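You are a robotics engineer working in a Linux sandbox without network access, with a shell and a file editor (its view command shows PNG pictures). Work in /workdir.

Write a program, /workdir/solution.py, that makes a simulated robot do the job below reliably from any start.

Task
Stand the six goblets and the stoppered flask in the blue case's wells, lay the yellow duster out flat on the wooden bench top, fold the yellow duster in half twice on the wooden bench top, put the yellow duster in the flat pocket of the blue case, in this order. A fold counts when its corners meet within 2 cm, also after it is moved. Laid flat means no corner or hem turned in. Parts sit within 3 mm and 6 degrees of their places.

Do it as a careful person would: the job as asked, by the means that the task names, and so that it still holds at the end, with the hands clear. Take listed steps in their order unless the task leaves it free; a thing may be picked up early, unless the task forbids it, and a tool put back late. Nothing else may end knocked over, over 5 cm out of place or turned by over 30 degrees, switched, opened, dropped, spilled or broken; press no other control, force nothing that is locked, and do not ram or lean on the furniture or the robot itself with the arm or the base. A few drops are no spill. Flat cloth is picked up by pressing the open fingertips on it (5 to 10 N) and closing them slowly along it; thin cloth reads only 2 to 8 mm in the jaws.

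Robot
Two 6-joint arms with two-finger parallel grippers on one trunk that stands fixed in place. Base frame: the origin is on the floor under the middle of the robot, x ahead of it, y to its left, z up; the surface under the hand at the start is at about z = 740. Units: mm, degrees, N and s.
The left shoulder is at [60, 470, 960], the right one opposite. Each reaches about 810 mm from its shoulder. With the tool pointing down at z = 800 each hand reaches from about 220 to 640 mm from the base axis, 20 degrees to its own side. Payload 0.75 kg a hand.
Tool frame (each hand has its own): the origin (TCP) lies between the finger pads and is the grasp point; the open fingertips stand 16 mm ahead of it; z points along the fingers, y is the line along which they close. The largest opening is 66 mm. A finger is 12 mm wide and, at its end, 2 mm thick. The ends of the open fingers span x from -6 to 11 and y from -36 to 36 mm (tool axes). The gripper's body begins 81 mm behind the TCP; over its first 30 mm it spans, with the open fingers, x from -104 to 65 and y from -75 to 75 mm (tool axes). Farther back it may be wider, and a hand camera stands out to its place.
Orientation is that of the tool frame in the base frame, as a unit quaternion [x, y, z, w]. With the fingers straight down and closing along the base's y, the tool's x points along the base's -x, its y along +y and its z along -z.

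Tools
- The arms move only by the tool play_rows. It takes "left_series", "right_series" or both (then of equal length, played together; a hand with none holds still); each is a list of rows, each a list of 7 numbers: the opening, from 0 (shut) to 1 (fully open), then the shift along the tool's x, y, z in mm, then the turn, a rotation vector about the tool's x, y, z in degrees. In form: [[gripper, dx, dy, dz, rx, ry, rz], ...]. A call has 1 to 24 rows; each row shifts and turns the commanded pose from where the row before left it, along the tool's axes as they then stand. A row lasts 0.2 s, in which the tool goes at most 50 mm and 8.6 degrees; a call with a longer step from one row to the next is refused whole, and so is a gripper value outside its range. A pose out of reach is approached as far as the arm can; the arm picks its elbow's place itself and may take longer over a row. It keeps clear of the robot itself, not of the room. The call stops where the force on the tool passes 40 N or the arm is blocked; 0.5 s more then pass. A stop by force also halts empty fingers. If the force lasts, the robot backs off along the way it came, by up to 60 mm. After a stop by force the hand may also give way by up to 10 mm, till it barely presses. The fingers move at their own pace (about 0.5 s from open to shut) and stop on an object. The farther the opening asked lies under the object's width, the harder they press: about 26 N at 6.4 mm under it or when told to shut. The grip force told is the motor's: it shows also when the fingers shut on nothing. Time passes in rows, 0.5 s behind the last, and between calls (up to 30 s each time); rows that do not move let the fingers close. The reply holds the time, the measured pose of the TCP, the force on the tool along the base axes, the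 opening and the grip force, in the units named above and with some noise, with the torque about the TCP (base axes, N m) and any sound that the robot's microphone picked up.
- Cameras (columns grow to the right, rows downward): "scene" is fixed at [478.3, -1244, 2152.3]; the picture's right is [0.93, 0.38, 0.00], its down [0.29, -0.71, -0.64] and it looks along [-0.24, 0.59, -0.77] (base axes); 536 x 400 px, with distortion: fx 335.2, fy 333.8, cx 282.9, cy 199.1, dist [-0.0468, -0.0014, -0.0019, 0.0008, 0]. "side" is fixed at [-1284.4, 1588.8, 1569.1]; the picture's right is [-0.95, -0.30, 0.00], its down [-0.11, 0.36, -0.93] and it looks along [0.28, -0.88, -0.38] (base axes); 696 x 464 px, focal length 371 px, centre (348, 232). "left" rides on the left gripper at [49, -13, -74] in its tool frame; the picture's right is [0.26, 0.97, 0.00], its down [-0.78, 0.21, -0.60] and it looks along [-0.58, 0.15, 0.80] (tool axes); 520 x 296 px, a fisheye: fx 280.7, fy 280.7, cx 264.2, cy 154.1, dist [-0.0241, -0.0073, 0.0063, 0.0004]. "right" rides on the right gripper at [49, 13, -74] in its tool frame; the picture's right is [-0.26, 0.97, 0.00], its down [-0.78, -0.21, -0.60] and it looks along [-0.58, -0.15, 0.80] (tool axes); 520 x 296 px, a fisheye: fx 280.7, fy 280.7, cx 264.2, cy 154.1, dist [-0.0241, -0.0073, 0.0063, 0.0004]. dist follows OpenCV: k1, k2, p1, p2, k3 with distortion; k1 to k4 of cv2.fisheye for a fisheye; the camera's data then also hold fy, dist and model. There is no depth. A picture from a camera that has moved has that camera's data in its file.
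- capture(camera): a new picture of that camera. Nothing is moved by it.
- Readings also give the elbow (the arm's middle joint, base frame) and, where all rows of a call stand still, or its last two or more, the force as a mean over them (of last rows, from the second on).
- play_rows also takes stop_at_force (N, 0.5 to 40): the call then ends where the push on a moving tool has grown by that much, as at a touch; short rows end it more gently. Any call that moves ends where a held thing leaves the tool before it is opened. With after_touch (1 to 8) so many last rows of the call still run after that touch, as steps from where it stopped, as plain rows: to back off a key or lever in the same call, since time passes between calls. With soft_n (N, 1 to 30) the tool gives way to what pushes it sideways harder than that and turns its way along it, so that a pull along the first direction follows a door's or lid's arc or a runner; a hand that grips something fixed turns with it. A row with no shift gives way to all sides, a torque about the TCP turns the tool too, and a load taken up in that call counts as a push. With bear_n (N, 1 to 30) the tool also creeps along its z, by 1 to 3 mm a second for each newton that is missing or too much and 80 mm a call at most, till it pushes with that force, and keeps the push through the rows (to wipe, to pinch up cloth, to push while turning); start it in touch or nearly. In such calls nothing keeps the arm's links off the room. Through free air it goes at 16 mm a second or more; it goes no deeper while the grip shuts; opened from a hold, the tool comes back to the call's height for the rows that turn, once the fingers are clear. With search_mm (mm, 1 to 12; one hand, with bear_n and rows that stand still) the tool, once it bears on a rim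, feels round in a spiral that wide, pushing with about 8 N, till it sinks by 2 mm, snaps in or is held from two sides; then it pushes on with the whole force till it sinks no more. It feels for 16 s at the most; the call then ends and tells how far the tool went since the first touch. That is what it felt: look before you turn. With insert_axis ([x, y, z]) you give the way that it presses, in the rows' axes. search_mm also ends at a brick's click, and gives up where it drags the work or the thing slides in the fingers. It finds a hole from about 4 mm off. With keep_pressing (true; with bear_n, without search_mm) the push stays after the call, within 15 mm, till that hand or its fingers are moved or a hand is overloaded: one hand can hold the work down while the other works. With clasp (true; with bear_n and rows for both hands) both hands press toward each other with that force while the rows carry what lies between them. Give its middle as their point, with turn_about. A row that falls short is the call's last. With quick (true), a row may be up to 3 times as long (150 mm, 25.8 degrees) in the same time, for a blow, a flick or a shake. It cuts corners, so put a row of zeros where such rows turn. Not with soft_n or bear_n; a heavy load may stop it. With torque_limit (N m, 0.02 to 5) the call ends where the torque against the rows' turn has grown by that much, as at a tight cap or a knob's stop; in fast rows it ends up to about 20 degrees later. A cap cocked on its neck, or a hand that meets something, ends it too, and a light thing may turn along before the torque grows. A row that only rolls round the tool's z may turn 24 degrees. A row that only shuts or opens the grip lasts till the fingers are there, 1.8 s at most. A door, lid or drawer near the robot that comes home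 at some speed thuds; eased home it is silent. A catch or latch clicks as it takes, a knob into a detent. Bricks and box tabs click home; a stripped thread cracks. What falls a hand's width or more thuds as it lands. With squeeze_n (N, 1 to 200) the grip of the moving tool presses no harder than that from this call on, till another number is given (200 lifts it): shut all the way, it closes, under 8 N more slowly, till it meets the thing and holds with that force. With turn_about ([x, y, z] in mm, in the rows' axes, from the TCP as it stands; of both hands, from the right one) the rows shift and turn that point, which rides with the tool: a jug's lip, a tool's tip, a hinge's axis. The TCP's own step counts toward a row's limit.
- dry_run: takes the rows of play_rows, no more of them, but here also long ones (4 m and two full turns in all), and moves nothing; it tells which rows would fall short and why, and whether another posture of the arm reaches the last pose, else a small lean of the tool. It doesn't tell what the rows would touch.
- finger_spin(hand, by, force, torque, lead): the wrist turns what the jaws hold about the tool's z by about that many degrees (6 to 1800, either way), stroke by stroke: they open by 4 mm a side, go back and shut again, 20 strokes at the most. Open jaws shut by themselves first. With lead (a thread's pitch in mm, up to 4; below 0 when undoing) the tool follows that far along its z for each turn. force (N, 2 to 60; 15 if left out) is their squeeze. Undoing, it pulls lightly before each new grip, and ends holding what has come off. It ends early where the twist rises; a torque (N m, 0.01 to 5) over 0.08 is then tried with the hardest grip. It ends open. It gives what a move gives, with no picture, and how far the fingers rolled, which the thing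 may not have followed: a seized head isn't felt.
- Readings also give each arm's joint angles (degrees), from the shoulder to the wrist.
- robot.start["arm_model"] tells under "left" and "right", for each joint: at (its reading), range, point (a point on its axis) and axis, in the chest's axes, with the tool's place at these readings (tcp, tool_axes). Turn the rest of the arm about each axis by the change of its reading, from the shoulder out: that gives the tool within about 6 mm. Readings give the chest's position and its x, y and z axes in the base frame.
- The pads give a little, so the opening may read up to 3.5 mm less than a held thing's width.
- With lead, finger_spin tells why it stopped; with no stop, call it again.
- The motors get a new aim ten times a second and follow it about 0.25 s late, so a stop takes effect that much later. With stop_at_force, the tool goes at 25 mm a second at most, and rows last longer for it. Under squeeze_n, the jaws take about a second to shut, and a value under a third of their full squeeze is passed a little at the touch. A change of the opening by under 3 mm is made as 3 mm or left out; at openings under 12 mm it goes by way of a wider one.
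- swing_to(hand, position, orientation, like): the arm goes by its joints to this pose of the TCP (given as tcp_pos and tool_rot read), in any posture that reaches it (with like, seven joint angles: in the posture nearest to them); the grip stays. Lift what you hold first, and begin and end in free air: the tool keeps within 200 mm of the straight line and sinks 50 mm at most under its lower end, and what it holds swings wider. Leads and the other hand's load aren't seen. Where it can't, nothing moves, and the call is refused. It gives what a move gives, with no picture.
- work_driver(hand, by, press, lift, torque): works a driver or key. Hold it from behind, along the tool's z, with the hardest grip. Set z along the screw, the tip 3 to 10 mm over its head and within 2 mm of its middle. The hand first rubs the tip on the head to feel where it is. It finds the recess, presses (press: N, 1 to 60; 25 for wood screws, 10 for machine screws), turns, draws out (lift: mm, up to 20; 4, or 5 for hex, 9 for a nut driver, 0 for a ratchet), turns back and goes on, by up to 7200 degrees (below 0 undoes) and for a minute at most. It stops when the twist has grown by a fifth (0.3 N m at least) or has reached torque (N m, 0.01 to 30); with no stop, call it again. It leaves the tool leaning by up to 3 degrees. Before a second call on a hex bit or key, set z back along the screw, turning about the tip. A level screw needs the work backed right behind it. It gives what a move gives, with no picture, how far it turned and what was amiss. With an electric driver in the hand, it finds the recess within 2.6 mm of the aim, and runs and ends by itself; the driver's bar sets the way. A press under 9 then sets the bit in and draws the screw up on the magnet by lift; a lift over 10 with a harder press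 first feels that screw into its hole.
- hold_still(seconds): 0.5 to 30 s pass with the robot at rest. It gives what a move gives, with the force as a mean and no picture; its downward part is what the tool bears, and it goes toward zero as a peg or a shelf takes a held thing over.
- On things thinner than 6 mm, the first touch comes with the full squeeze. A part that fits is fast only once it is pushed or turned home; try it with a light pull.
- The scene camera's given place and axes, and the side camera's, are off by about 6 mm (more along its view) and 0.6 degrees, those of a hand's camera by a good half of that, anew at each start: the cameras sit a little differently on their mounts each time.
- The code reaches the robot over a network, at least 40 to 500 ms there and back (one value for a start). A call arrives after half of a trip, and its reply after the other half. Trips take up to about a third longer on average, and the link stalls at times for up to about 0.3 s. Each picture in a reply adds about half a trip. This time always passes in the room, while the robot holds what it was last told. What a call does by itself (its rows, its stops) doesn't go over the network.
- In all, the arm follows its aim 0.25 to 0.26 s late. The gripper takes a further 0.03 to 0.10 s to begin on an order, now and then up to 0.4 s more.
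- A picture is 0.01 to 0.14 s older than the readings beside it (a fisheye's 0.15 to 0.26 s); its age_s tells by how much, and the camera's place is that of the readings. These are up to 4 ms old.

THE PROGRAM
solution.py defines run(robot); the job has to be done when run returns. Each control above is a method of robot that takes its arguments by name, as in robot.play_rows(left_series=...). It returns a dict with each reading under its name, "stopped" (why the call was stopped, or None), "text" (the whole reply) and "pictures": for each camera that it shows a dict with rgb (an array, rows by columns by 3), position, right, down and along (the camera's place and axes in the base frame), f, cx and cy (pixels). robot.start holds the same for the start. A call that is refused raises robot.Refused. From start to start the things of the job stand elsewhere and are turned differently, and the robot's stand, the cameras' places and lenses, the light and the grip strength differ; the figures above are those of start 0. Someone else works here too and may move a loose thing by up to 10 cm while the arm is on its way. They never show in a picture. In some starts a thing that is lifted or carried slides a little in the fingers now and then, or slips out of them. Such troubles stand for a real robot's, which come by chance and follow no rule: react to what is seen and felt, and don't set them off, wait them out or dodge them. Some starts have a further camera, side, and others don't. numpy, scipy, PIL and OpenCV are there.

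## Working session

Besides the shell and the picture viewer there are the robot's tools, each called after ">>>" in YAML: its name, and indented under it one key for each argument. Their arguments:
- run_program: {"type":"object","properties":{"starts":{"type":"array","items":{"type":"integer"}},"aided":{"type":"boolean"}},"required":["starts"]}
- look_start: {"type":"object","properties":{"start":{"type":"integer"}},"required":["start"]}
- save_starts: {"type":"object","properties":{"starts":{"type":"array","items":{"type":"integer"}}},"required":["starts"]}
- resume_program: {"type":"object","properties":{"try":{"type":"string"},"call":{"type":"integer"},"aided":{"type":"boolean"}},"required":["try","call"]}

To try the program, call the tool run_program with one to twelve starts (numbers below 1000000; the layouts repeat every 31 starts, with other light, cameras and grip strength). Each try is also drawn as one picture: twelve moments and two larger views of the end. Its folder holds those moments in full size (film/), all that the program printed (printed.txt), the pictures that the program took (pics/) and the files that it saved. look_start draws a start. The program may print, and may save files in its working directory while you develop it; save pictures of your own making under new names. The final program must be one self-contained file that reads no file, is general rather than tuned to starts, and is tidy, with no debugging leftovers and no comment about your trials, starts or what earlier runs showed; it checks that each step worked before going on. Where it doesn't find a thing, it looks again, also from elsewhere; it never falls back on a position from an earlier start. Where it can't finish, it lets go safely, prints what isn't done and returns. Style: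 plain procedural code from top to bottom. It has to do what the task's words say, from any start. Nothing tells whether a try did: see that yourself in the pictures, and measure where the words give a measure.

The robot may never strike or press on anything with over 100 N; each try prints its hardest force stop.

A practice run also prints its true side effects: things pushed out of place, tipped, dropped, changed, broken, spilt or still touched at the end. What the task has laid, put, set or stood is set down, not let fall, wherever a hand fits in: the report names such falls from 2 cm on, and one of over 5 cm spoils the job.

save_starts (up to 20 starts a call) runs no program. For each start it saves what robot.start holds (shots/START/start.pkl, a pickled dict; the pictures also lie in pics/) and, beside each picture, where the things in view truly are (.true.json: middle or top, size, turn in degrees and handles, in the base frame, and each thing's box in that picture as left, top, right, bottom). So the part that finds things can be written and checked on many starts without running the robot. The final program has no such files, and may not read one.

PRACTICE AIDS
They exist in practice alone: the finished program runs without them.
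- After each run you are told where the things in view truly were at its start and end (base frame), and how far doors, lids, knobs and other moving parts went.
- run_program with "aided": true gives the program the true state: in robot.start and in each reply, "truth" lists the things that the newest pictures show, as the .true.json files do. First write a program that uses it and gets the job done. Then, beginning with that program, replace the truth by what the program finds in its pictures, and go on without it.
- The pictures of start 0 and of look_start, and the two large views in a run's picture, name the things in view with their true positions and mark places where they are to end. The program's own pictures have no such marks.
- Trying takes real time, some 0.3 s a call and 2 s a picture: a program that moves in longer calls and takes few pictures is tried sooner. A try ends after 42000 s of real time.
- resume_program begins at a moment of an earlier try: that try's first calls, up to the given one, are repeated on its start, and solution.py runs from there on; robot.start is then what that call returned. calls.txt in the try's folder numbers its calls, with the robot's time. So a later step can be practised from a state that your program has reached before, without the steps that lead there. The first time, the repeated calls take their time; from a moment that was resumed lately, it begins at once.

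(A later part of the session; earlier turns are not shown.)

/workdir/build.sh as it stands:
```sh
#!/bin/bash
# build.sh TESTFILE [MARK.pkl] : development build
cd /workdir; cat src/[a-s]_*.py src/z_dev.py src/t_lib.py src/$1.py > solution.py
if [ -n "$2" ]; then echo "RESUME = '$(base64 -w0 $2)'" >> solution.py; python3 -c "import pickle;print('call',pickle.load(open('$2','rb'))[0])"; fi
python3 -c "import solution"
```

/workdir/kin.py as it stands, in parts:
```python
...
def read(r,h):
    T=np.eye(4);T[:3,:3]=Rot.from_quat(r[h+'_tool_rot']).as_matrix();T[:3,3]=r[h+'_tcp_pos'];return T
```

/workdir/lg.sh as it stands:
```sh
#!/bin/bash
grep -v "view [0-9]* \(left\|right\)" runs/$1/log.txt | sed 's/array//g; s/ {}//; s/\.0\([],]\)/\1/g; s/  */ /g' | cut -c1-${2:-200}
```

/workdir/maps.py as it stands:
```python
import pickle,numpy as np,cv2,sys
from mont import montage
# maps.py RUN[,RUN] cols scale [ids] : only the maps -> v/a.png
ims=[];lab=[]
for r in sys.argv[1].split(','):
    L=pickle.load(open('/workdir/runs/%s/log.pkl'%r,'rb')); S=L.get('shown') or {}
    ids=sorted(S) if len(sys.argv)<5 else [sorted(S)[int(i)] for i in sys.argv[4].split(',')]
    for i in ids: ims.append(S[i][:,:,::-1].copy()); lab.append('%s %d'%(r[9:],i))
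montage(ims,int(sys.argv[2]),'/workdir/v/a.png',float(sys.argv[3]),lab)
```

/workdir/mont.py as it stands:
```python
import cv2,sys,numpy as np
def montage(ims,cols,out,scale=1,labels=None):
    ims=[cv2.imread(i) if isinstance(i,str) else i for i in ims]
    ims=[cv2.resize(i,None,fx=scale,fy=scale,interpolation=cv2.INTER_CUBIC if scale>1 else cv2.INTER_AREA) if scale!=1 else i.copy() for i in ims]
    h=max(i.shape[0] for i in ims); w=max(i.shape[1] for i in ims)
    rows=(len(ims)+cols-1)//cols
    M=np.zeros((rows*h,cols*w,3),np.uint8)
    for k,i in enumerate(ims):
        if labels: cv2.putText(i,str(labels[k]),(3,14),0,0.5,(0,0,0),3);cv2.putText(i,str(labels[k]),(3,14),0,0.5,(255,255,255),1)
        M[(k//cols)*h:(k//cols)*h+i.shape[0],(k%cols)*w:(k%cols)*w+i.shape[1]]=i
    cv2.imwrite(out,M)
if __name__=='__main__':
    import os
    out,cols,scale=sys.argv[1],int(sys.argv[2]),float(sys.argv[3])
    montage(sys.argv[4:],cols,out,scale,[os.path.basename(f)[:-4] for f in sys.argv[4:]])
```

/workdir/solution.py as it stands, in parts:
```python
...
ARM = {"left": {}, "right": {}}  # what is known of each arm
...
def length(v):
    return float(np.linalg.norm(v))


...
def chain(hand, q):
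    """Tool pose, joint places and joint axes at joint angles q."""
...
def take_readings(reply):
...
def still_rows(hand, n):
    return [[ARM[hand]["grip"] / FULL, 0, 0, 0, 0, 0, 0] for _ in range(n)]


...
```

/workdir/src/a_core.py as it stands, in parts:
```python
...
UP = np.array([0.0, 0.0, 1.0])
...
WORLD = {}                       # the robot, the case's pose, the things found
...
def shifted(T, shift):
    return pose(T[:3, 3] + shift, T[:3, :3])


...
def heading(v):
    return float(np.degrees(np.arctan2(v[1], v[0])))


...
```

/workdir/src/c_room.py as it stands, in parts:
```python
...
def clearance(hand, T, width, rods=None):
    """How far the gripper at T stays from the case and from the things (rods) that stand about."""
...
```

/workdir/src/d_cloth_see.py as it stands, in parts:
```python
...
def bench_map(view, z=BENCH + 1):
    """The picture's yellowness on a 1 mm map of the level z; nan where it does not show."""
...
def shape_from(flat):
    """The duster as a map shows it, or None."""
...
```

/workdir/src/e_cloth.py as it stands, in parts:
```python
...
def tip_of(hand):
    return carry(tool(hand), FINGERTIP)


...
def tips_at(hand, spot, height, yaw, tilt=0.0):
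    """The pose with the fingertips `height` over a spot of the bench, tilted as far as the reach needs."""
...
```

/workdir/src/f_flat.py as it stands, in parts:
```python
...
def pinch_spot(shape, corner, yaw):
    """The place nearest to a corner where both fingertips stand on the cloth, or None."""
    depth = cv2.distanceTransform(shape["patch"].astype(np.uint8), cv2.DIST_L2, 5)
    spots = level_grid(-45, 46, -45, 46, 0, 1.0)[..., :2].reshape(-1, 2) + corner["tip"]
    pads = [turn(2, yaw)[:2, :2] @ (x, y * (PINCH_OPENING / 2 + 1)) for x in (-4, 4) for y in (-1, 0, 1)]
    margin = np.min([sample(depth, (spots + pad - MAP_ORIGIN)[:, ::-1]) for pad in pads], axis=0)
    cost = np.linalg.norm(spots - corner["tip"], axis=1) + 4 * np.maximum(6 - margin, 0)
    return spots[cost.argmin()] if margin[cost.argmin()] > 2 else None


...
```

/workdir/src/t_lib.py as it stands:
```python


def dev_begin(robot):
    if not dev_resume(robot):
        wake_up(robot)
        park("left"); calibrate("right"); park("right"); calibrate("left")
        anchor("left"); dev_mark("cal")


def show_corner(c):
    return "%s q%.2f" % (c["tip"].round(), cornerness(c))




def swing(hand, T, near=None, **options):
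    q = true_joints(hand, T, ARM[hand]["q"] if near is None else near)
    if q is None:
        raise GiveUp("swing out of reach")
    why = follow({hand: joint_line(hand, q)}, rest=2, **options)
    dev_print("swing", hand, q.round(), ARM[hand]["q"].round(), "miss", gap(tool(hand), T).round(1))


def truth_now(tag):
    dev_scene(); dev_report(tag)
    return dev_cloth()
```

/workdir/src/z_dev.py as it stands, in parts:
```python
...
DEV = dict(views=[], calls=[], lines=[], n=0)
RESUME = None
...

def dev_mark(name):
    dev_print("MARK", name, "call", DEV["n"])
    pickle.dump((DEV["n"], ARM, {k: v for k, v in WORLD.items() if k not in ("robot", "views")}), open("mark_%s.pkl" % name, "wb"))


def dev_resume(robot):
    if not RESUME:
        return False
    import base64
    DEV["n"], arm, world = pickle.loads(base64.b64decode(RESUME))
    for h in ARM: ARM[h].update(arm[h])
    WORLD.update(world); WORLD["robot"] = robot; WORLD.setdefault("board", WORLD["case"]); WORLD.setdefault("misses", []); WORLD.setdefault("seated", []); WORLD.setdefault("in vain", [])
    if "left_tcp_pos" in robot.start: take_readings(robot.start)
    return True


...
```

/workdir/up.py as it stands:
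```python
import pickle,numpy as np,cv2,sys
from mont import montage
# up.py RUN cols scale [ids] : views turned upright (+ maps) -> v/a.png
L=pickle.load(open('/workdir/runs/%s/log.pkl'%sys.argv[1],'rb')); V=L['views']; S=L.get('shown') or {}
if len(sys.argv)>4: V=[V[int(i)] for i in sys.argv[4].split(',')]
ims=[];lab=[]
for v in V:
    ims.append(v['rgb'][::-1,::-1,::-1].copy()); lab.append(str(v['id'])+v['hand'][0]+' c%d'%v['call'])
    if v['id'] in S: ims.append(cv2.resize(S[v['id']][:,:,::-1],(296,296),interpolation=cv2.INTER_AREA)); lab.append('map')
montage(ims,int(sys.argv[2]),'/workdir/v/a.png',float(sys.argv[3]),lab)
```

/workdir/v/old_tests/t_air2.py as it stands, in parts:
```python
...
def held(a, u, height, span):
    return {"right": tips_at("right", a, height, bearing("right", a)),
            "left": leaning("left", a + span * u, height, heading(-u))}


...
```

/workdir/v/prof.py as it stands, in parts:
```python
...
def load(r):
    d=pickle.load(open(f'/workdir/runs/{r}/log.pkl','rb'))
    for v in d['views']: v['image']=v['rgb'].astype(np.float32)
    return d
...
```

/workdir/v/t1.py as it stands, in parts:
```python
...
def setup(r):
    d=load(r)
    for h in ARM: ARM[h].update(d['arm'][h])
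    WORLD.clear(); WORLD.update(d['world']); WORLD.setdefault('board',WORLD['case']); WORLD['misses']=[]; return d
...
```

```bash
cd /workdir && ./cl.sh 046; cat cl.sh; ls runs/046_start5 runs/046_start5/film runs/046_start5/pics | head -70
```

```text
== runs/046_start0
[29 40s] map view 11 n 1 area 20128.0 open 0.25
[33 47s] pinch left [523. 331. 744.] yaw 10 tilt 0
[44 75s] lowest [ 343. 107. 1156.] 1154.0 stem [ 348. 115. 1175.] 380
[44 75s] truth open 0.12 corners [[354,103,1144],[393,156,1185],[429,192,1361],[419,75,1253]] sides [78,183,160,130]
[47 84s] clamp miss [ 1.3 0.5 -0. -0.3 0. 0.1] [ 64. 37. 78. -3. -70. 1.]
[50 87s] corners in tool [[7,-4,-35],[31,-29,52],[-60,-39,211],[-59,-84,59]] 1.6
[53 94s] level open 0.13 corners [[322,8,1080],[314,145,855],[419,235,1013],[340,164,888]] sides [263,210,164,248]
[56 100s] draped open 0.3 corners [[393,25,877],[272,164,741],[516,236,765],[328,186,741]] sides [229,256,196,220]
[60 106s] tail [273. 167.] held [389. 45. 826.] (([273.,167.]),102,-14,[184,79])
[61 106s] C open 0.39 corners [[392,30,876],[271,166,741],[523,242,741],[326,181,741]] sides [227,264,206,213]
[61 106s] real time 215
== runs/046_start5
[33 44s] map view 13 n 1 area 21112.0 open 0.28
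[37 52s] pinch left [512. 414. 744.] yaw 5 tilt 0
[48 76s] lowest [ 325. 105. 1099.] 1097.0 stem [ 325. 107. 1119.] 541
[48 76s] truth open 0.12 corners [[326,105,1089],[376,184,1205],[415,165,1400],[461,154,1199]] sides [149,200,207,181]
[51 85s] clamp miss [ 1.1 2.2 -0.7 -0.4 -0.2 -0. ] [ 65. 41. 84. -1. -79. 3.]
[54 88s] corners in tool [[10,-2,-24],[-3,-19,128],[-143,-59,265],[16,-98,139]] 1.7
[56 94s] level open 0.2 corners [[318,97,1065],[340,297,890],[400,353,1027],[371,237,863]] sides [267,160,203,252]
[59 100s] draped open 0.32 corners [[389,114,864],[309,306,741],[495,357,787],[325,260,741]] sides [241,198,201,201]
[63 106s] tail [308. 302.] held [394. 137. 829.] (([308.,301.]),102,-10,[34,53])
[64 106s] C open 0.36 corners [[389,115,864],[308,302,741],[510,344,741],[324,258,741]] sides [237,206,205,199]
[64 106s] real time 193
#!/bin/bash
# compact cloth log
for r in runs/$1*; do echo == $r; ./lg.sh ${r#runs/} ${2:-400} | grep -v "glance view\|\] shut\|MARK\|^.[0-9]* [0-9]*s. open" | sed 's/ down \[.*//; s/ top [0-9.]*//; s/, /,/g'; done
runs/046_start5:
calls.txt
film
film.png
log.pkl
log.txt
mark_P.pkl
mark_cal.pkl
mark_clamped.pkl
mark_draped2.pkl
mark_level.pkl
pics
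printed.txt
solution.py

runs/046_start5/film:
00_0s.png
01_14s.png
02_27s.png
03_40s.png
04_55s.png
05_66s.png
06_73s.png
07_88s.png
08_94s.png
09_100s.png
10_106s.png
11_107s.png

runs/046_start5/pics:
000_left.json
000_left.png
000_right.json
000_right.png
000_scene.json
000_scene.png
000_side.json
000_side.png
006_right.json
006_right.png
008_right.json
008_right.png
010_right.json
010_right.png
013_right.json
013_right.png
015_right.json
015_right.png
018_right.json
018_right.png
020_right.json
020_right.png
024_left.json
024_left.png
026_left.json
026_left.png
028_left.json
028_left.png
031_left.json
031_left.png
033_left.json
033_left.png
036_left.json
036_left.png
039_left.json
039_left.png
054_right.json
054_right.png
057_right.json
057_right.png
```

```bash
cd /workdir; python maps.py 046 3 1 && cat maps.py up.py
```

```text
Traceback (most recent call last):
  File "/workdir/maps.py", line 6, in <module>
    L=pickle.load(open('/workdir/runs/%s/log.pkl'%r,'rb')); S=L.get('shown') or {}
                  ~~~~^^^^^^^^^^^^^^^^^^^^^^^^^^^^^^^^^^^
FileNotFoundError: [Errno 2] No such file or directory: '/workdir/runs/046/log.pkl'
```

View /workdir/v/a.png

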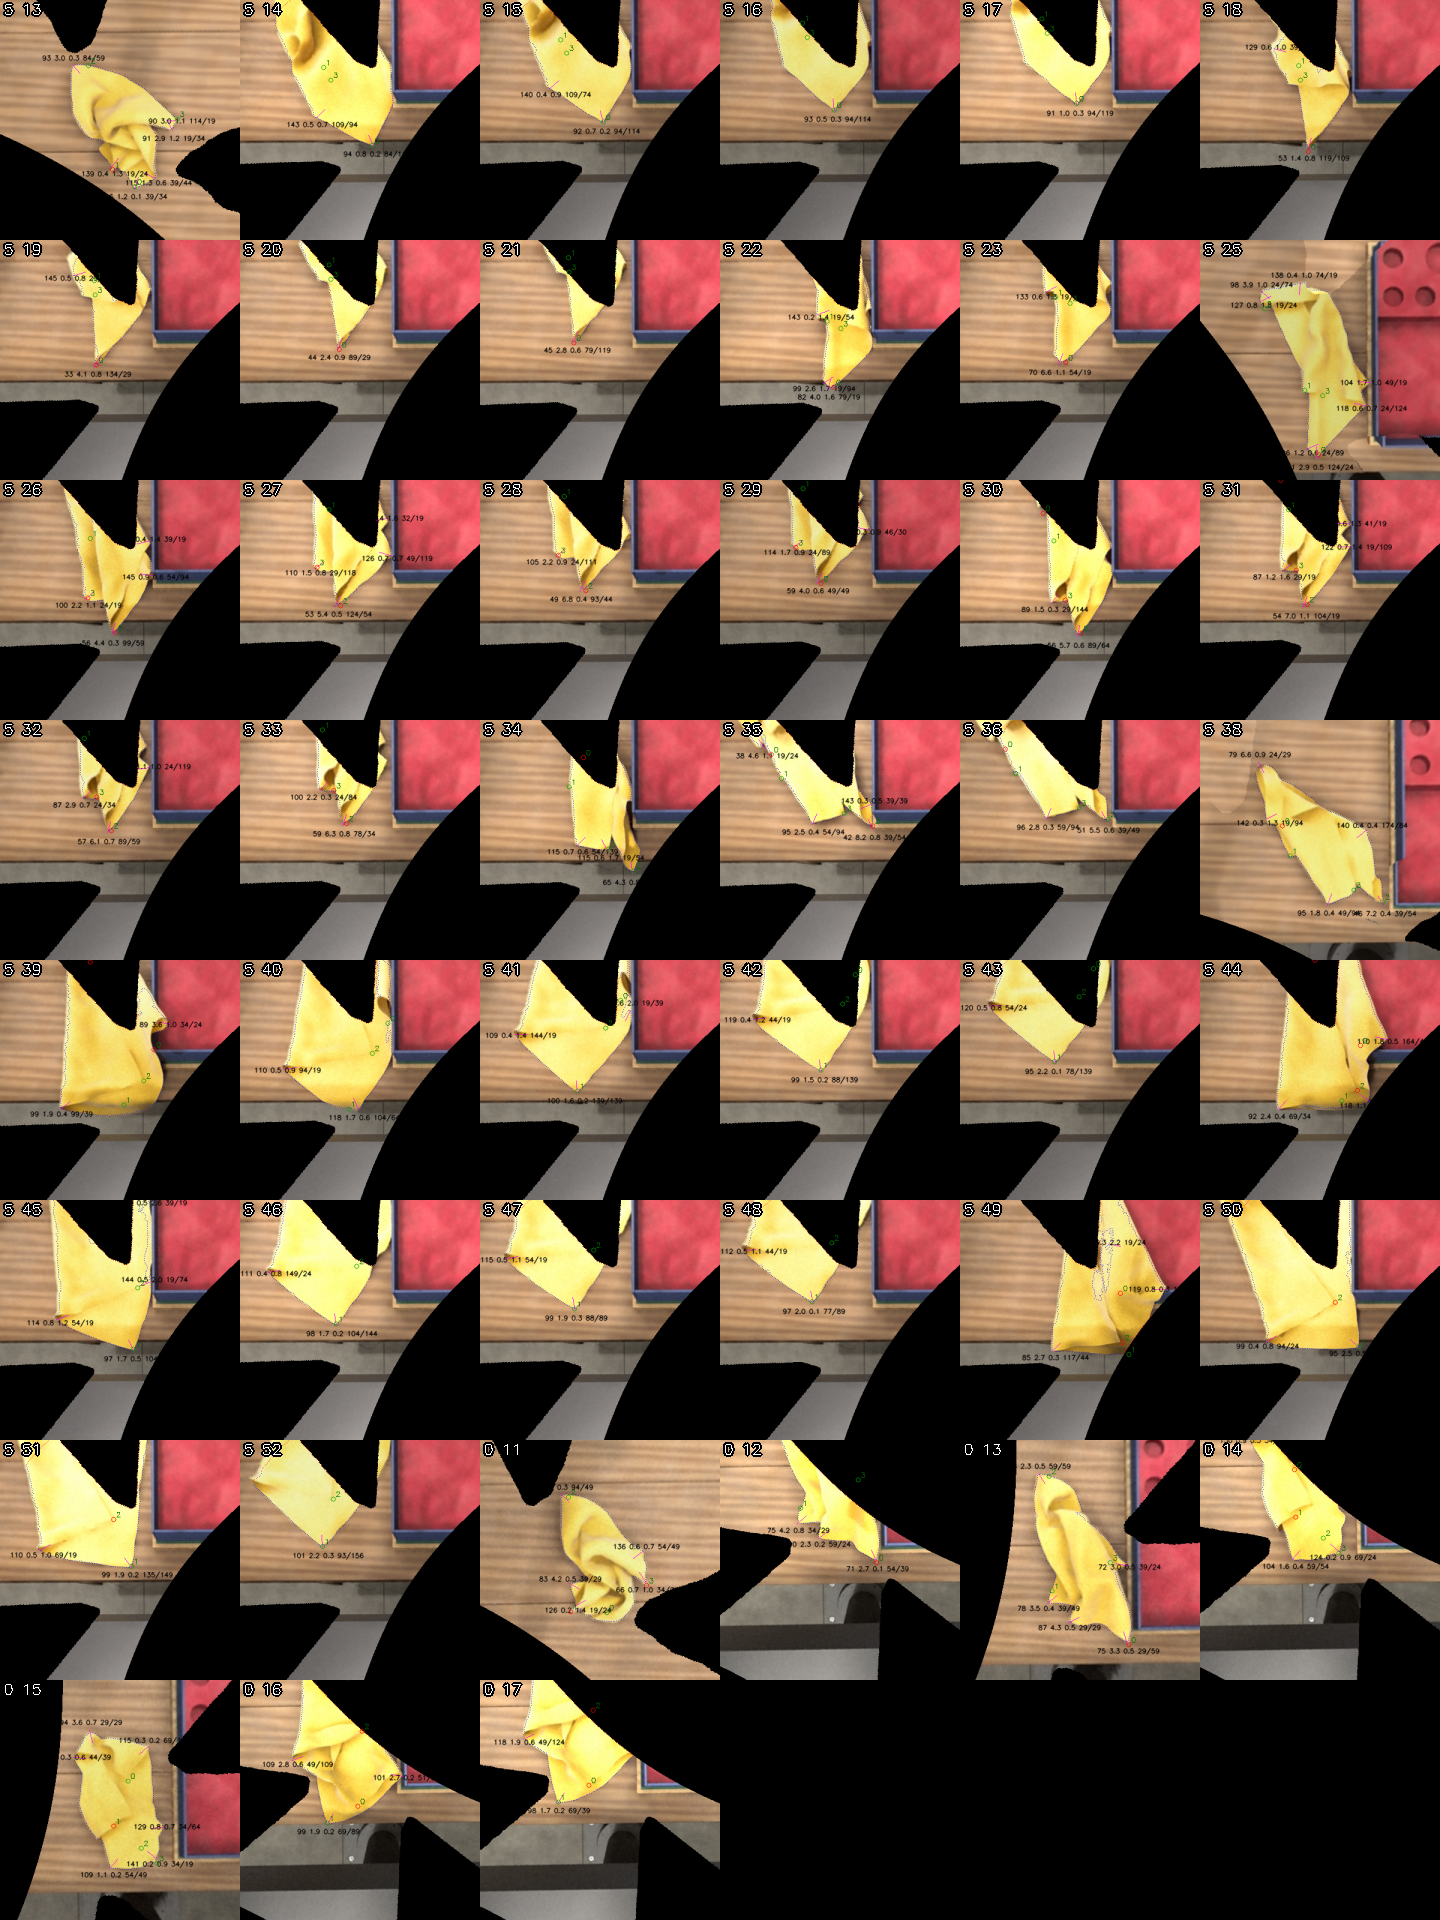

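```bash
cd /workdir && cat maps.py up.py; python maps.py 046_start5,046_start0 4 1 && echo ok
```

```text
import pickle,numpy as np,cv2,sys
from mont import montage
# maps.py RUN[,RUN] cols scale [ids] : only the maps -> v/a.png
ims=[];lab=[]
for r in sys.argv[1].split(','):
    L=pickle.load(open('/workdir/runs/%s/log.pkl'%r,'rb')); S=L.get('shown') or {}
    ids=sorted(S) if len(sys.argv)<5 else [sorted(S)[int(i)] for i in sys.argv[4].split(',')]
    for i in ids: ims.append(S[i][:,:,::-1].copy()); lab.append('%s %d'%(r[9:],i))
montage(ims,int(sys.argv[2]),'/workdir/v/a.png',float(sys.argv[3]),lab)
import pickle,numpy as np,cv2,sys
from mont import montage
# up.py RUN cols scale [ids] : views turned upright (+ maps) -> v/a.png
L=pickle.load(open('/workdir/runs/%s/log.pkl'%sys.argv[1],'rb')); V=L['views']; S=L.get('shown') or {}
if len(sys.argv)>4: V=[V[int(i)] for i in sys.argv[4].split(',')]
ims=[];lab=[]
for v in V:
    ims.append(v['rgb'][::-1,::-1,::-1].copy()); lab.append(str(v['id'])+v['hand'][0]+' c%d'%v['call'])
    if v['id'] in S: ims.append(cv2.resize(S[v['id']][:,:,::-1],(296,296),interpolation=cv2.INTER_AREA)); lab.append('map')
montage(ims,int(sys.argv[2]),'/workdir/v/a.png',float(sys.argv[3]),lab)
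ok
```

View /workdir/v/a.png

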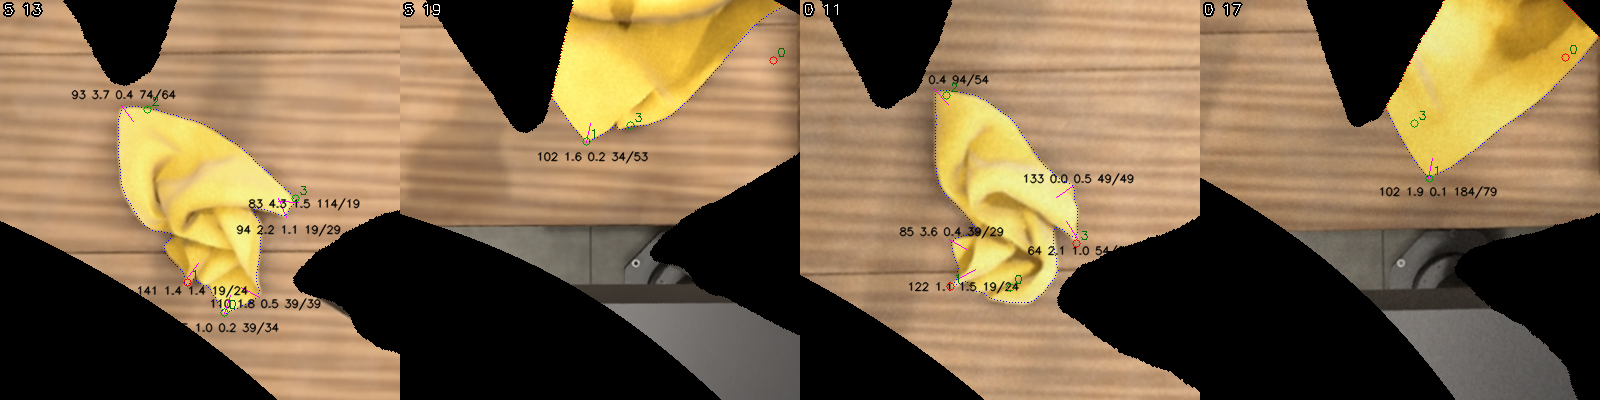

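```bash
cd /workdir/v && cat prof.py | head -30; sed -n 1,200p ../src/b_see.py | grep -n "def sample" -A14; cat > q1.py <<'E'
from t1 import *
for r,i in (('046_start5',19),('046_start0',17)):
    d=setup(r); WORLD['rods']=[]
    v=d['views'][i]; v['image']=v['rgb'].astype(np.float32)
    shape=shape_from(bench_map(v)); held=tip_of('right')
    c=min(shape['corners'],key=lambda c:c['tip'][0])
    hem=max(c['sides'],key=lambda s:s@(held[:2]-c['tip']))
    yaw=heading(hem); print(c['tip'],yaw)
    sp=pinch_spot(shape,c,yaw); print(sp)
    if sp is not None:
        T=tips_at('left',sp,4,yaw); print(T is None or (T[2,2],clearance('left',shifted(T,-4*UP),36)))
E
python q1.py
```

```text
import sys; sys.path.insert(0,'/workdir')
from solution import *
from mont import montage
def load(r):
    d=pickle.load(open(f'/workdir/runs/{r}/log.pkl','rb'))
    for v in d['views']: v['image']=v['rgb'].astype(np.float32)
    return d
def axis_of(t):
    return turn(2,t['yaw'])@turn(0,t['tilt'])@UP
def unwarp(v,c,a,H,R,s=7):
    e=unit(np.cross(a,c-v['T'][:3,3]))
    h,r=np.meshgrid(np.arange(H/2+6,-H/2-6,-1/s),np.arange(-R,R,1/s),indexing='ij')
    im=sample(v['image'],project(v,c+h[...,None]*a+r[...,None]*e)).astype(np.uint8)[:,:,::-1].copy()
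    for k in range(0,int(H)+6,5):
        y=int((H+6-k)*s); cv2.line(im,(0,y),(12 if k%10 else 20,y),(255,255,255),1)
        if k%10==0: cv2.putText(im,str(k),(22,y+4),0,0.4,(255,255,255),1)
        for r in range(-25,26,5): cv2.circle(im,(int((R+r)*s),y),1,(255,255,0),-1)
    return im
if __name__=="__main__":
    d=load('031_start4'); ims=[]
    g=[t for t in d['extra'] if t['tilt'] and 'gob' in t['name']][0]; s=[t for t in d['extra'] if 'stop' in t['name']][0]
    for i in (11,12): ims.append(unwarp(d['views'][i],g['centre'],axis_of(g),60,24,9))
    for i in (13,14): ims.append(unwarp(d['views'][i],s['centre'],axis_of(s),39,15,12.7))
    H=max(i.shape[0] for i in ims)
    cv2.imwrite('/workdir/v/a.png',np.hstack([np.pad(i,((0,H-i.shape[0]),(0,4),(0,0))) for i in ims]))
39:def sample(image, pixels, outside=0.0):
40-    flat = np.asarray(pixels, np.float32).reshape(-1, 2)
41-    count = len(flat)
42-    grid = np.resize(flat, (count // 1024 + 1, 1024, 2))
43-    got = cv2.remap(image, grid[..., 0], grid[..., 1], cv2.INTER_LINEAR,
44-                    borderMode=cv2.BORDER_CONSTANT, borderValue=(outside,) * 4)
45-    return got.reshape(-1, *image.shape[2:])[:count].reshape(*np.shape(pixels)[:-1], *image.shape[2:])
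46-
47-
48-def level_grid(x0, x1, y0, y1, z, step):
49-    x, y = np.meshgrid(np.arange(x0, x1, step), np.arange(y0, y1, step), indexing="ij")
50-    return np.stack([x, y, np.full(x.shape, float(z))], -1)
51-
52-
53-def chroma(colour):
[308.2 301.4] -61.54301634387354
None
[273.1 167. ] -65.25465234542168
None
```

```bash
cd /workdir && python - <<'E'
p='src/f_flat.py'; s=open(p).read()
s=s.replace("""    cost = np.linalg.norm(spots - corner["tip"], axis=1) + 4 * np.maximum(6 - margin, 0)
    return spots[cost.argmin()] if margin[cost.argmin()] > 2 else None""","""    cost = np.where(margin > 5, np.linalg.norm(spots - corner["tip"], axis=1), np.inf)
    return spots[cost.argmin()] if np.isfinite(cost.min()) else None""")
open(p,'w').write(s)
E
./build.sh t_s1; cd v; python q1.py; grep MARK ../runs/046*/log.txt
```

```text
[308.2 301.4] -61.54301634387354
[332.2 304.4]
(np.float64(-1.0), 76.86103607516708)
[273.1 167. ] -65.25465234542168
[296.1 170. ]
(np.float64(-1.0), 39.83168931852586)
../runs/046_start0/log.txt:[26 35s] MARK cal call 26
../runs/046_start0/log.txt:[36 57s] MARK P call 36
../runs/046_start0/log.txt:[50 87s] MARK clamped call 50
../runs/046_start0/log.txt:[54 94s] MARK level call 54
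../runs/046_start0/log.txt:[56 100s] MARK draped2 call 56
../runs/046_start5/log.txt:[30 40s] MARK cal call 30
../runs/046_start5/log.txt:[40 58s] MARK P call 40
../runs/046_start5/log.txt:[54 88s] MARK clamped call 54
../runs/046_start5/log.txt:[57 94s] MARK level call 57
../runs/046_start5/log.txt:[59 100s] MARK draped2 call 59
```

```bash
cd /workdir && cat build.sh
```

```text
#!/bin/bash
# build.sh TESTFILE [MARK.pkl] : development build
cd /workdir; cat src/[a-s]_*.py src/z_dev.py src/t_lib.py src/$1.py > solution.py
if [ -n "$2" ]; then echo "RESUME = '$(base64 -w0 $2)'" >> solution.py; python3 -c "import pickle;print('call',pickle.load(open('$2','rb'))[0])"; fi
python3 -c "import solution"
```

```bash
cd /workdir && cat > build.sh <<'E'
#!/bin/bash
# build.sh TESTFILE [MARK.pkl ...] : development build (the mark that fits robot.start is used)
cd /workdir; cat src/[a-s]_*.py src/z_dev.py src/t_lib.py src/$1.py > solution.py; shift
if [ -n "$1" ]; then echo "RESUME = []" >> solution.py; fi
for m in "$@"; do echo "RESUME.append('$(base64 -w0 $m)')" >> solution.py; python3 -c "import pickle;print('$m call',pickle.load(open('$m','rb'))[0])"; done
python3 -c "import solution"
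E
python - <<'E'
p='src/z_dev.py'; s=open(p).read()
s=s.replace("""    DEV["n"], arm, world = pickle.loads(base64.b64decode(RESUME))
""","""    marks = [pickle.loads(base64.b64decode(m)) for m in RESUME]
    def off(m):
        if "left_tcp_pos" not in robot.start: return 0
        return sum(length(chain(h, m[1][h]["q"])[0][:3, 3] - robot.start[h + "_tcp_pos"]) for h in ARM)
    DEV["n"], arm, world = min(marks, key=off)
""")
s=s.replace("""def dev_mark(name):
""","""def dev_mark(name):
    take_readings(WORLD["robot"].play_rows(left_series=still_rows("left", 1)))
""")
open(p,'w').write(s)
E
./build.sh t_s1 runs/046_start5/mark_level.pkl runs/046_start0/mark_level.pkl; sed -n 52,58p runs/046_start5/calls.txt
```

```text
runs/046_start5/mark_level.pkl call 57
runs/046_start0/mark_level.pkl call 54
52 85.3 s capture
53 88.5 s play_rows
54 88.7 s capture
55 94.1 s play_rows
56 94.3 s capture
57 94.6 s capture
58 100.2 s play_rows
```

>>> resume_program:
  try: "046_start5"
  call: 57
  aided: true

```text
start 5: the program ran to its end; ended at 168 s after 37 calls; force stops 0; side effects: none; picture: runs/047_start5/film.png
truly, at the start (base frame, mm): small goblet middle [320.0, -175.0, 782.0], turned -90.0 degrees; small goblet middle [544.0, -304.0, 782.0], turned 91.0 degrees; small goblet middle [402.0, -183.0, 782.0], turned 148.0 degrees; small goblet middle [356.0, -273.0, 782.0], turned -117.0 degrees; small goblet middle [473.0, -201.0, 782.0], turned 78.0 degrees; small goblet middle [460.0, -260.0, 782.0], turned -90.0 degrees; engraved flask middle [555.0, -175.0, 805.0], turned -90.0 degrees; flask stopper middle [523.0, -251.0, 771.0], turned -90.0 degrees; yellow duster middle [470.0, 350.0, 756.0], its own corners [[368.0, 333.0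, 741.0], [398.0, 370.0, 766.0], [571.0, 409.0, 741.0], [481.0, 261.0, 741.0]], 28% lying open; wooden bench top top [630.0, 110.0, 740.0], turned 90.0 degrees; flat pocket of the blue case top [385.0, -17.0, 756.0], turned 90.0 degrees; goblet set board middle [445.0, -110.0, 753.0], turned -90.0 degrees; blue presentation case middle [445.0, -17.0, 767.0], turned -90.0 degrees
truly, at the end (base frame, mm): small goblet middle [320.0, -175.0, 782.0], turned -90.0 degrees; small goblet middle [544.0, -304.0, 782.0], turned 91.0 degrees; small goblet middle [402.0, -183.0, 782.0], turned 148.0 degrees; small goblet middle [356.0, -273.0, 782.0], turned -117.0 degrees; small goblet middle [473.0, -201.0, 782.0], turned 78.0 degrees; small goblet middle [460.0, -260.0, 782.0], turned -90.0 degrees; engraved flask middle [555.0, -175.0, 805.0], turned -90.0 degrees; flask stopper middle [523.0, -251.0, 771.0], turned -90.0 degrees; yellow duster middle [355.0, 249.0, 743.0], its own corners [[231.0, 102.0, 741.0], [217.0, 370.0, 738.0], [482.0, 392.0, 741.0], [473.0, 120.0, 753.0]], 93% lying open; wooden bench top top [630.0, 110.0, 740.0], turned 90.0 degrees; flat pocket of the blue case top [385.0, -17.0, 756.0], turned 90.0 degrees; goblet set board middle [445.0, -110.0, 753.0], turned -90.0 degrees
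```

>>> resume_program:
  try: "046_start0"
  call: 54
  aided: true

```text
start 0: the program ran to its end; ended at 170 s after 39 calls; force stops 0; side effects: none; picture: runs/048_start0/film.png
truly, at the start (base frame, mm): small goblet middle [298.0, -294.0, 782.0], turned -166.0 degrees; small goblet middle [320.0, -360.0, 782.0], turned -90.0 degrees; small goblet middle [403.0, -401.0, 782.0], turned -44.0 degrees; small goblet middle [371.0, -333.0, 782.0], turned 104.0 degrees; small goblet middle [476.0, -309.0, 782.0], turned 21.0 degrees; small goblet middle [460.0, -360.0, 782.0], turned -90.0 degrees; engraved flask middle [555.0, -275.0, 805.0], turned -90.0 degrees; flask stopper middle [586.0, -402.0, 771.0], turned -147.0 degrees; yellow duster middle [487.0, 283.0, 756.0], its own corners [[417.0, 275.0, 741.0], [419.0, 335.0, 764.0], [610.0, 336.0, 741.0], [460.0, 209.0, 745.0]], 25% lying open; wooden bench top top [630.0, 10.0, 740.0], turned 90.0 degrees; flat pocket of the blue case top [384.0, -117.0, 756.0], turned 90.0 degrees; goblet set board middle [445.0, -210.0, 753.0], turned -90.0 degrees; blue presentation case middle [445.0, -117.0, 767.0], turned -90.0 degrees; goblet set leaflet middle [797.0, -202.0, 873.0], turned -97.0 degrees
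truly, at the end (base frame, mm): small goblet middle [298.0, -294.0, 782.0], turned -166.0 degrees; small goblet middle [320.0, -360.0, 782.0], turned -90.0 degrees; small goblet middle [403.0, -401.0, 782.0], turned -44.0 degrees; small goblet middle [371.0, -333.0, 782.0], turned 104.0 degrees; small goblet middle [476.0, -309.0, 782.0], turned 21.0 degrees; small goblet middle [460.0, -360.0, 782.0], turned -90.0 degrees; engraved flask middle [555.0, -275.0, 805.0], turned -90.0 degrees; flask stopper middle [586.0, -402.0, 771.0], turned -147.0 degrees; yellow duster middle [366.0, 161.0, 744.0], its own corners [[259.0, 52.0, 743.0], [242.0, 291.0, 741.0], [508.0, 288.0, 741.0], [479.0, 15.0, 741.0]], 85% lying open; wooden bench top top [630.0, 10.0, 740.0], turned 90.0 degrees; flat pocket of the blue case top [384.0, -117.0, 756.0], turned 90.0 degrees; goblet set board middle [445.0, -210.0, 753.0], turned -90.0 degrees; blue presentation case middle [445.0, -117.0, 767.0], turned -90.0 degrees
```

```bash
cd /workdir && ./cl.sh 047; ./cl.sh 048; python maps.py 047_start5,048_start0 4 1 && echo ok
```

```text
== runs/047_start5
[59 100s] draped open 0.32 corners [[389,114,864],[308,304,741],[496,357,786],[322,260,741]] sides [240,200,205,202]
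[64 107s] tail [308. 300.] held [394. 137. 828.] (([308.,300.]),101,-11,[34,54])
[68 114s] pinch left [331. 304. 744.] yaw -61 tilt 0
[72 126s] C open 0.36 corners [[389,115,862],[324,307,744],[511,344,741],[322,259,741]] sides [234,190,208,199]
[74 134s] stretch [ 1.7 28.3 -0.7] span 204 [(2.1,([ 5.7,-3.1,1.7])),(1.6,([3.1,6. ,0. ]))]
[75 138s] stretch [-0.8 21.6 -0.5] span 226 [(2.1,([ 8.7,-4. ,4.2])),(1.6,([3.5,7. ,0. ]))]
[78 140s] hung 225 open 0.12 corners [[335,118,1107],[338,369,1060],[324,353,842],[335,112,881]] sides [255,219,244,226]
[84 152s] laid open 0.81 corners [[249,135,817],[248,369,754],[477,394,741],[469,123,753]] sides [242,231,271,230]
[93 167s] map view 3 n 3 area 72777.0 open 0.93
[93 167s] flat open 0.93 corners [[228,103,741],[212,371,738],[477,395,741],[470,123,753]] sides [268,266,272,243]
[94 168s] real time 233
== runs/048_start0
[56 100s] draped open 0.3 corners [[393,25,877],[272,165,741],[516,235,764],[328,186,741]] sides [230,256,196,220]
[61 107s] tail [273. 168.] held [389. 45. 826.] (([273.,168.]),104,-14,[74,80])
[65 114s] pinch left [297. 169. 744.] yaw -66 tilt 0
[68 124s] anchor refused it found no way there; nothing moved
[69 124s] C open 0.38 corners [[394,30,876],[287,172,745],[511,232,741],[319,178,741]] sides [220,232,200,214]
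[71 132s] stretch [ 4.9 30.2 -4.3] span 186 [(2.2,([ 7.2,-6.5,3.9])),(1.6,([ 2.3,4.1,-0.2]))]
[72 136s] stretch [-0.7 22.7 -0.8] span 208 [(2.2,([10.1,-9.1,5.3])),(1.6,([2.6,5.2,0.1]))]
[75 138s] hung 208 open 0.12 corners [[334,34,1122],[338,263,1059],[319,252,838],[308,25,876]] sides [238,222,231,248]
[81 150s] laid open 0.78 corners [[280,28,808],[249,277,760],[490,298,741],[472,24,741]] sides [255,243,275,204]
[92 169s] map view 4 n 4 area 64608.0 open 0.85
[92 169s] flat open 0.85 corners [[249,57,743],[228,296,741],[494,297,741],[470,24,741]] sides [240,266,275,223]
[93 170s] real time 274
ok
```

View /workdir/v/a.png

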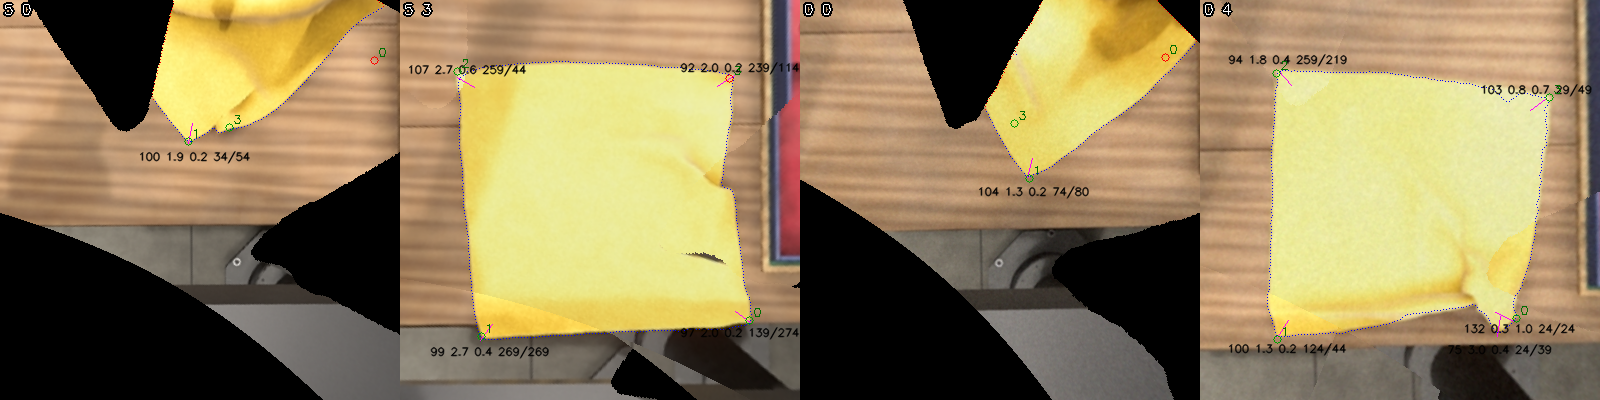

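```bash
cd /workdir
cat v/old_f_fold.py; grep MARK runs/047*/log.txt runs/048*/log.txt; python up.py 047_start5 3 1 1,2,3; cp v/a.png v/b.png; python up.py 048_start0 3 1 1,2,3; python - <<'E'
import cv2,numpy as np
a=cv2.imread('/workdir/v/b.png');b=cv2.imread('/workdir/v/a.png')
cv2.imwrite('/workdir/v/a.png',np.vstack([a[:296,:1560],b[:296,:1560]]))
E
```

```text
# ---------------------------------------------------------------- folding

HALF_LAYING = np.array([(0, 134), (24, 112), (60, 84), (104, 46), (130, 16), (144, 6)])


def fold_line(frame):
    """The middles of the right and the left hem."""
    return (frame[0] + frame[1]) / 2, (frame[2] + frame[3]) / 2


def right_pinch(spot, along):
    for off in (0, -8, 8, -16, 16):
        T = pinch_pose("right", spot, along + off)
        if T is not None:
            return T
    return None


def place_for_folding():
    """Where the middle of the right hem is to lie, and the fold's heading, for the right hand to pinch it."""
    for x in range(410, 290, -10):
        along = np.interp(x, (320, 390), (68, 88))
        for y in board_side() + np.array([55, 62, 70]):
            spots = np.array([x, y]) + [(0, 0), (5, 0), (0, 4), (0, -4)]
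            if all(right_pinch(spot, along) is not None for spot in spots):
                return spots[0] - 12 * toward(along)[:2], along
    raise GiveUp("the right hand cannot reach the duster beside the case")


def slide_for_folding(frame):
    right, left = fold_line(frame)
    goal, along = place_for_folding()
    dev_print("goal", goal.round(), along)  #DEV
    slide(frame, goal + length(left - right) / 2 * toward(along)[:2] - frame.mean(0), along - heading(left - right))


def first_fold(frame):
    """Pinch the middles of the two side hems, lift till both halves hang together and lay them down."""
    right, left = fold_line(frame)
    across = unit(left - right)
    poses = {"right": right_pinch(right + 12 * across, heading(across)),
             "left": pinch_pose("left", left - 12 * across, heading(across) - 180)}
    if any(T is None for T in poses.values()):
        return False
    park("left")
    for hand, T in poses.items():
        if not pinch(hand, T):
            let_go([h for h in ARM if ARM[h]["grip"] == 0])
            return False
    dev_mark("pinched"); dev_scene(); dev_report("pinched")  #DEV
    span, yaws = length(tip_of("left") - tip_of("right")), {"right": 90, "left": -90}
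    together({hand: raised(hand, tool(hand), 150) for hand in ARM}, speed=14)
    dev_scene(); dev_report("hanging")  #DEV
    sweep([(440, 165)], span, yaws)
    play({hand: still_rows(hand, 3) for hand in ARM})
    dev_mark("fold1up"); dev_scene(); dev_report("hanging")  #DEV
    sweep([(440 - ahead, height) for ahead, height in HALF_LAYING], span, yaws, speed=14)
    dev_scene(); dev_report("laid")  #DEV
    let_go(list(ARM))
    return True


def lay_down(start, way, yaw, level=BENCH, stations=None):
    """Lay what hangs from the left hand on a level, its lower end at `start`, drawing it along `way`."""
    poses = [tips_at("left", start + ahead * way, height + level - BENCH, yaw) for ahead, height in
             [(0, 170)] + list(HALF_LAYING if stations is None else stations)]
    move("left", poses[0], speed=16, rest=4)
    dev_scene(); dev_report("hanging")  #DEV
    trace("left", [T for a, b in zip(poses, poses[1:]) for T in line(a, b, 14)])
    dev_scene(); dev_report("laid")  #DEV
    let_go(["left"])


def second_fold(frame):
    """Pinch the strip in its middle, lift it till both ends hang together and lay it down."""
    middle, along = frame.mean(0), unit(frame[2] + frame[3] - frame[0] - frame[1])
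    yaw = nearest_yaw("left", middle, heading(along) - 90)
    if not pinch("left", pinch_pose("left", middle, yaw)):
        return let_go(["left"])
    dev_scene(); dev_report("pinched")  #DEV
    move("left", raised("left", tool("left"), 150), speed=14)
    dev_mark("fold2up"); dev_scene(); dev_report("hanging")  #DEV
    lay_down(np.array([400.0, board_side() + 120]), np.array([0.0, 1.0]), 0)
runs/047_start5/log.txt:[60 101s] MARK draped2 call 60
runs/047_start5/log.txt:[79 141s] MARK hung0 call 79
runs/047_start5/log.txt:[94 168s] MARK flat call 94
runs/048_start0/log.txt:[57 101s] MARK draped2 call 57
runs/048_start0/log.txt:[76 139s] MARK hung0 call 76
runs/048_start0/log.txt:[93 170s] MARK flat call 93
```

View /workdir/v/a.png

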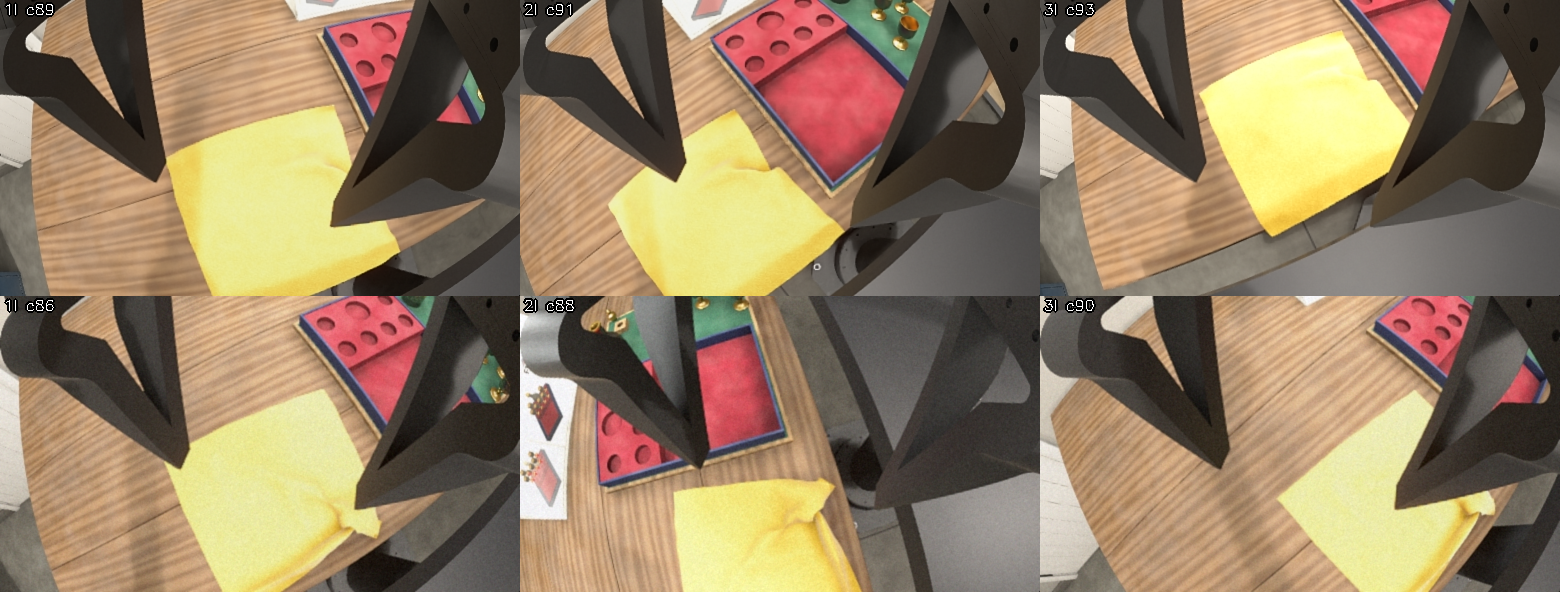

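```bash
cd /workdir && ls runs/047_start5/film runs/047_start5/pics | grep png | tr '\n' ' '; python - <<'E'
import cv2,glob
f=sorted(glob.glob('/workdir/runs/047_start5/film/*.png')); print(cv2.imread(f[0]).shape)
from mont import montage
montage([cv2.imread(x) for x in f[6:12]],3,'/workdir/v/a.png',1.0,[x[-10:] for x in f[6:12]])
E
```

```text
00_0s.png 01_14s.png 02_35s.png 03_47s.png 04_61s.png 05_83s.png 06_94s.png 07_107s.png 08_124s.png 09_134s.png 10_152s.png 11_168s.png 072_right.png 075_scene.png 081_left.png 091_scene.png 098_scene.png 105_scene.png 111_left.png 113_left.png 115_left.png (400, 640, 3)
```

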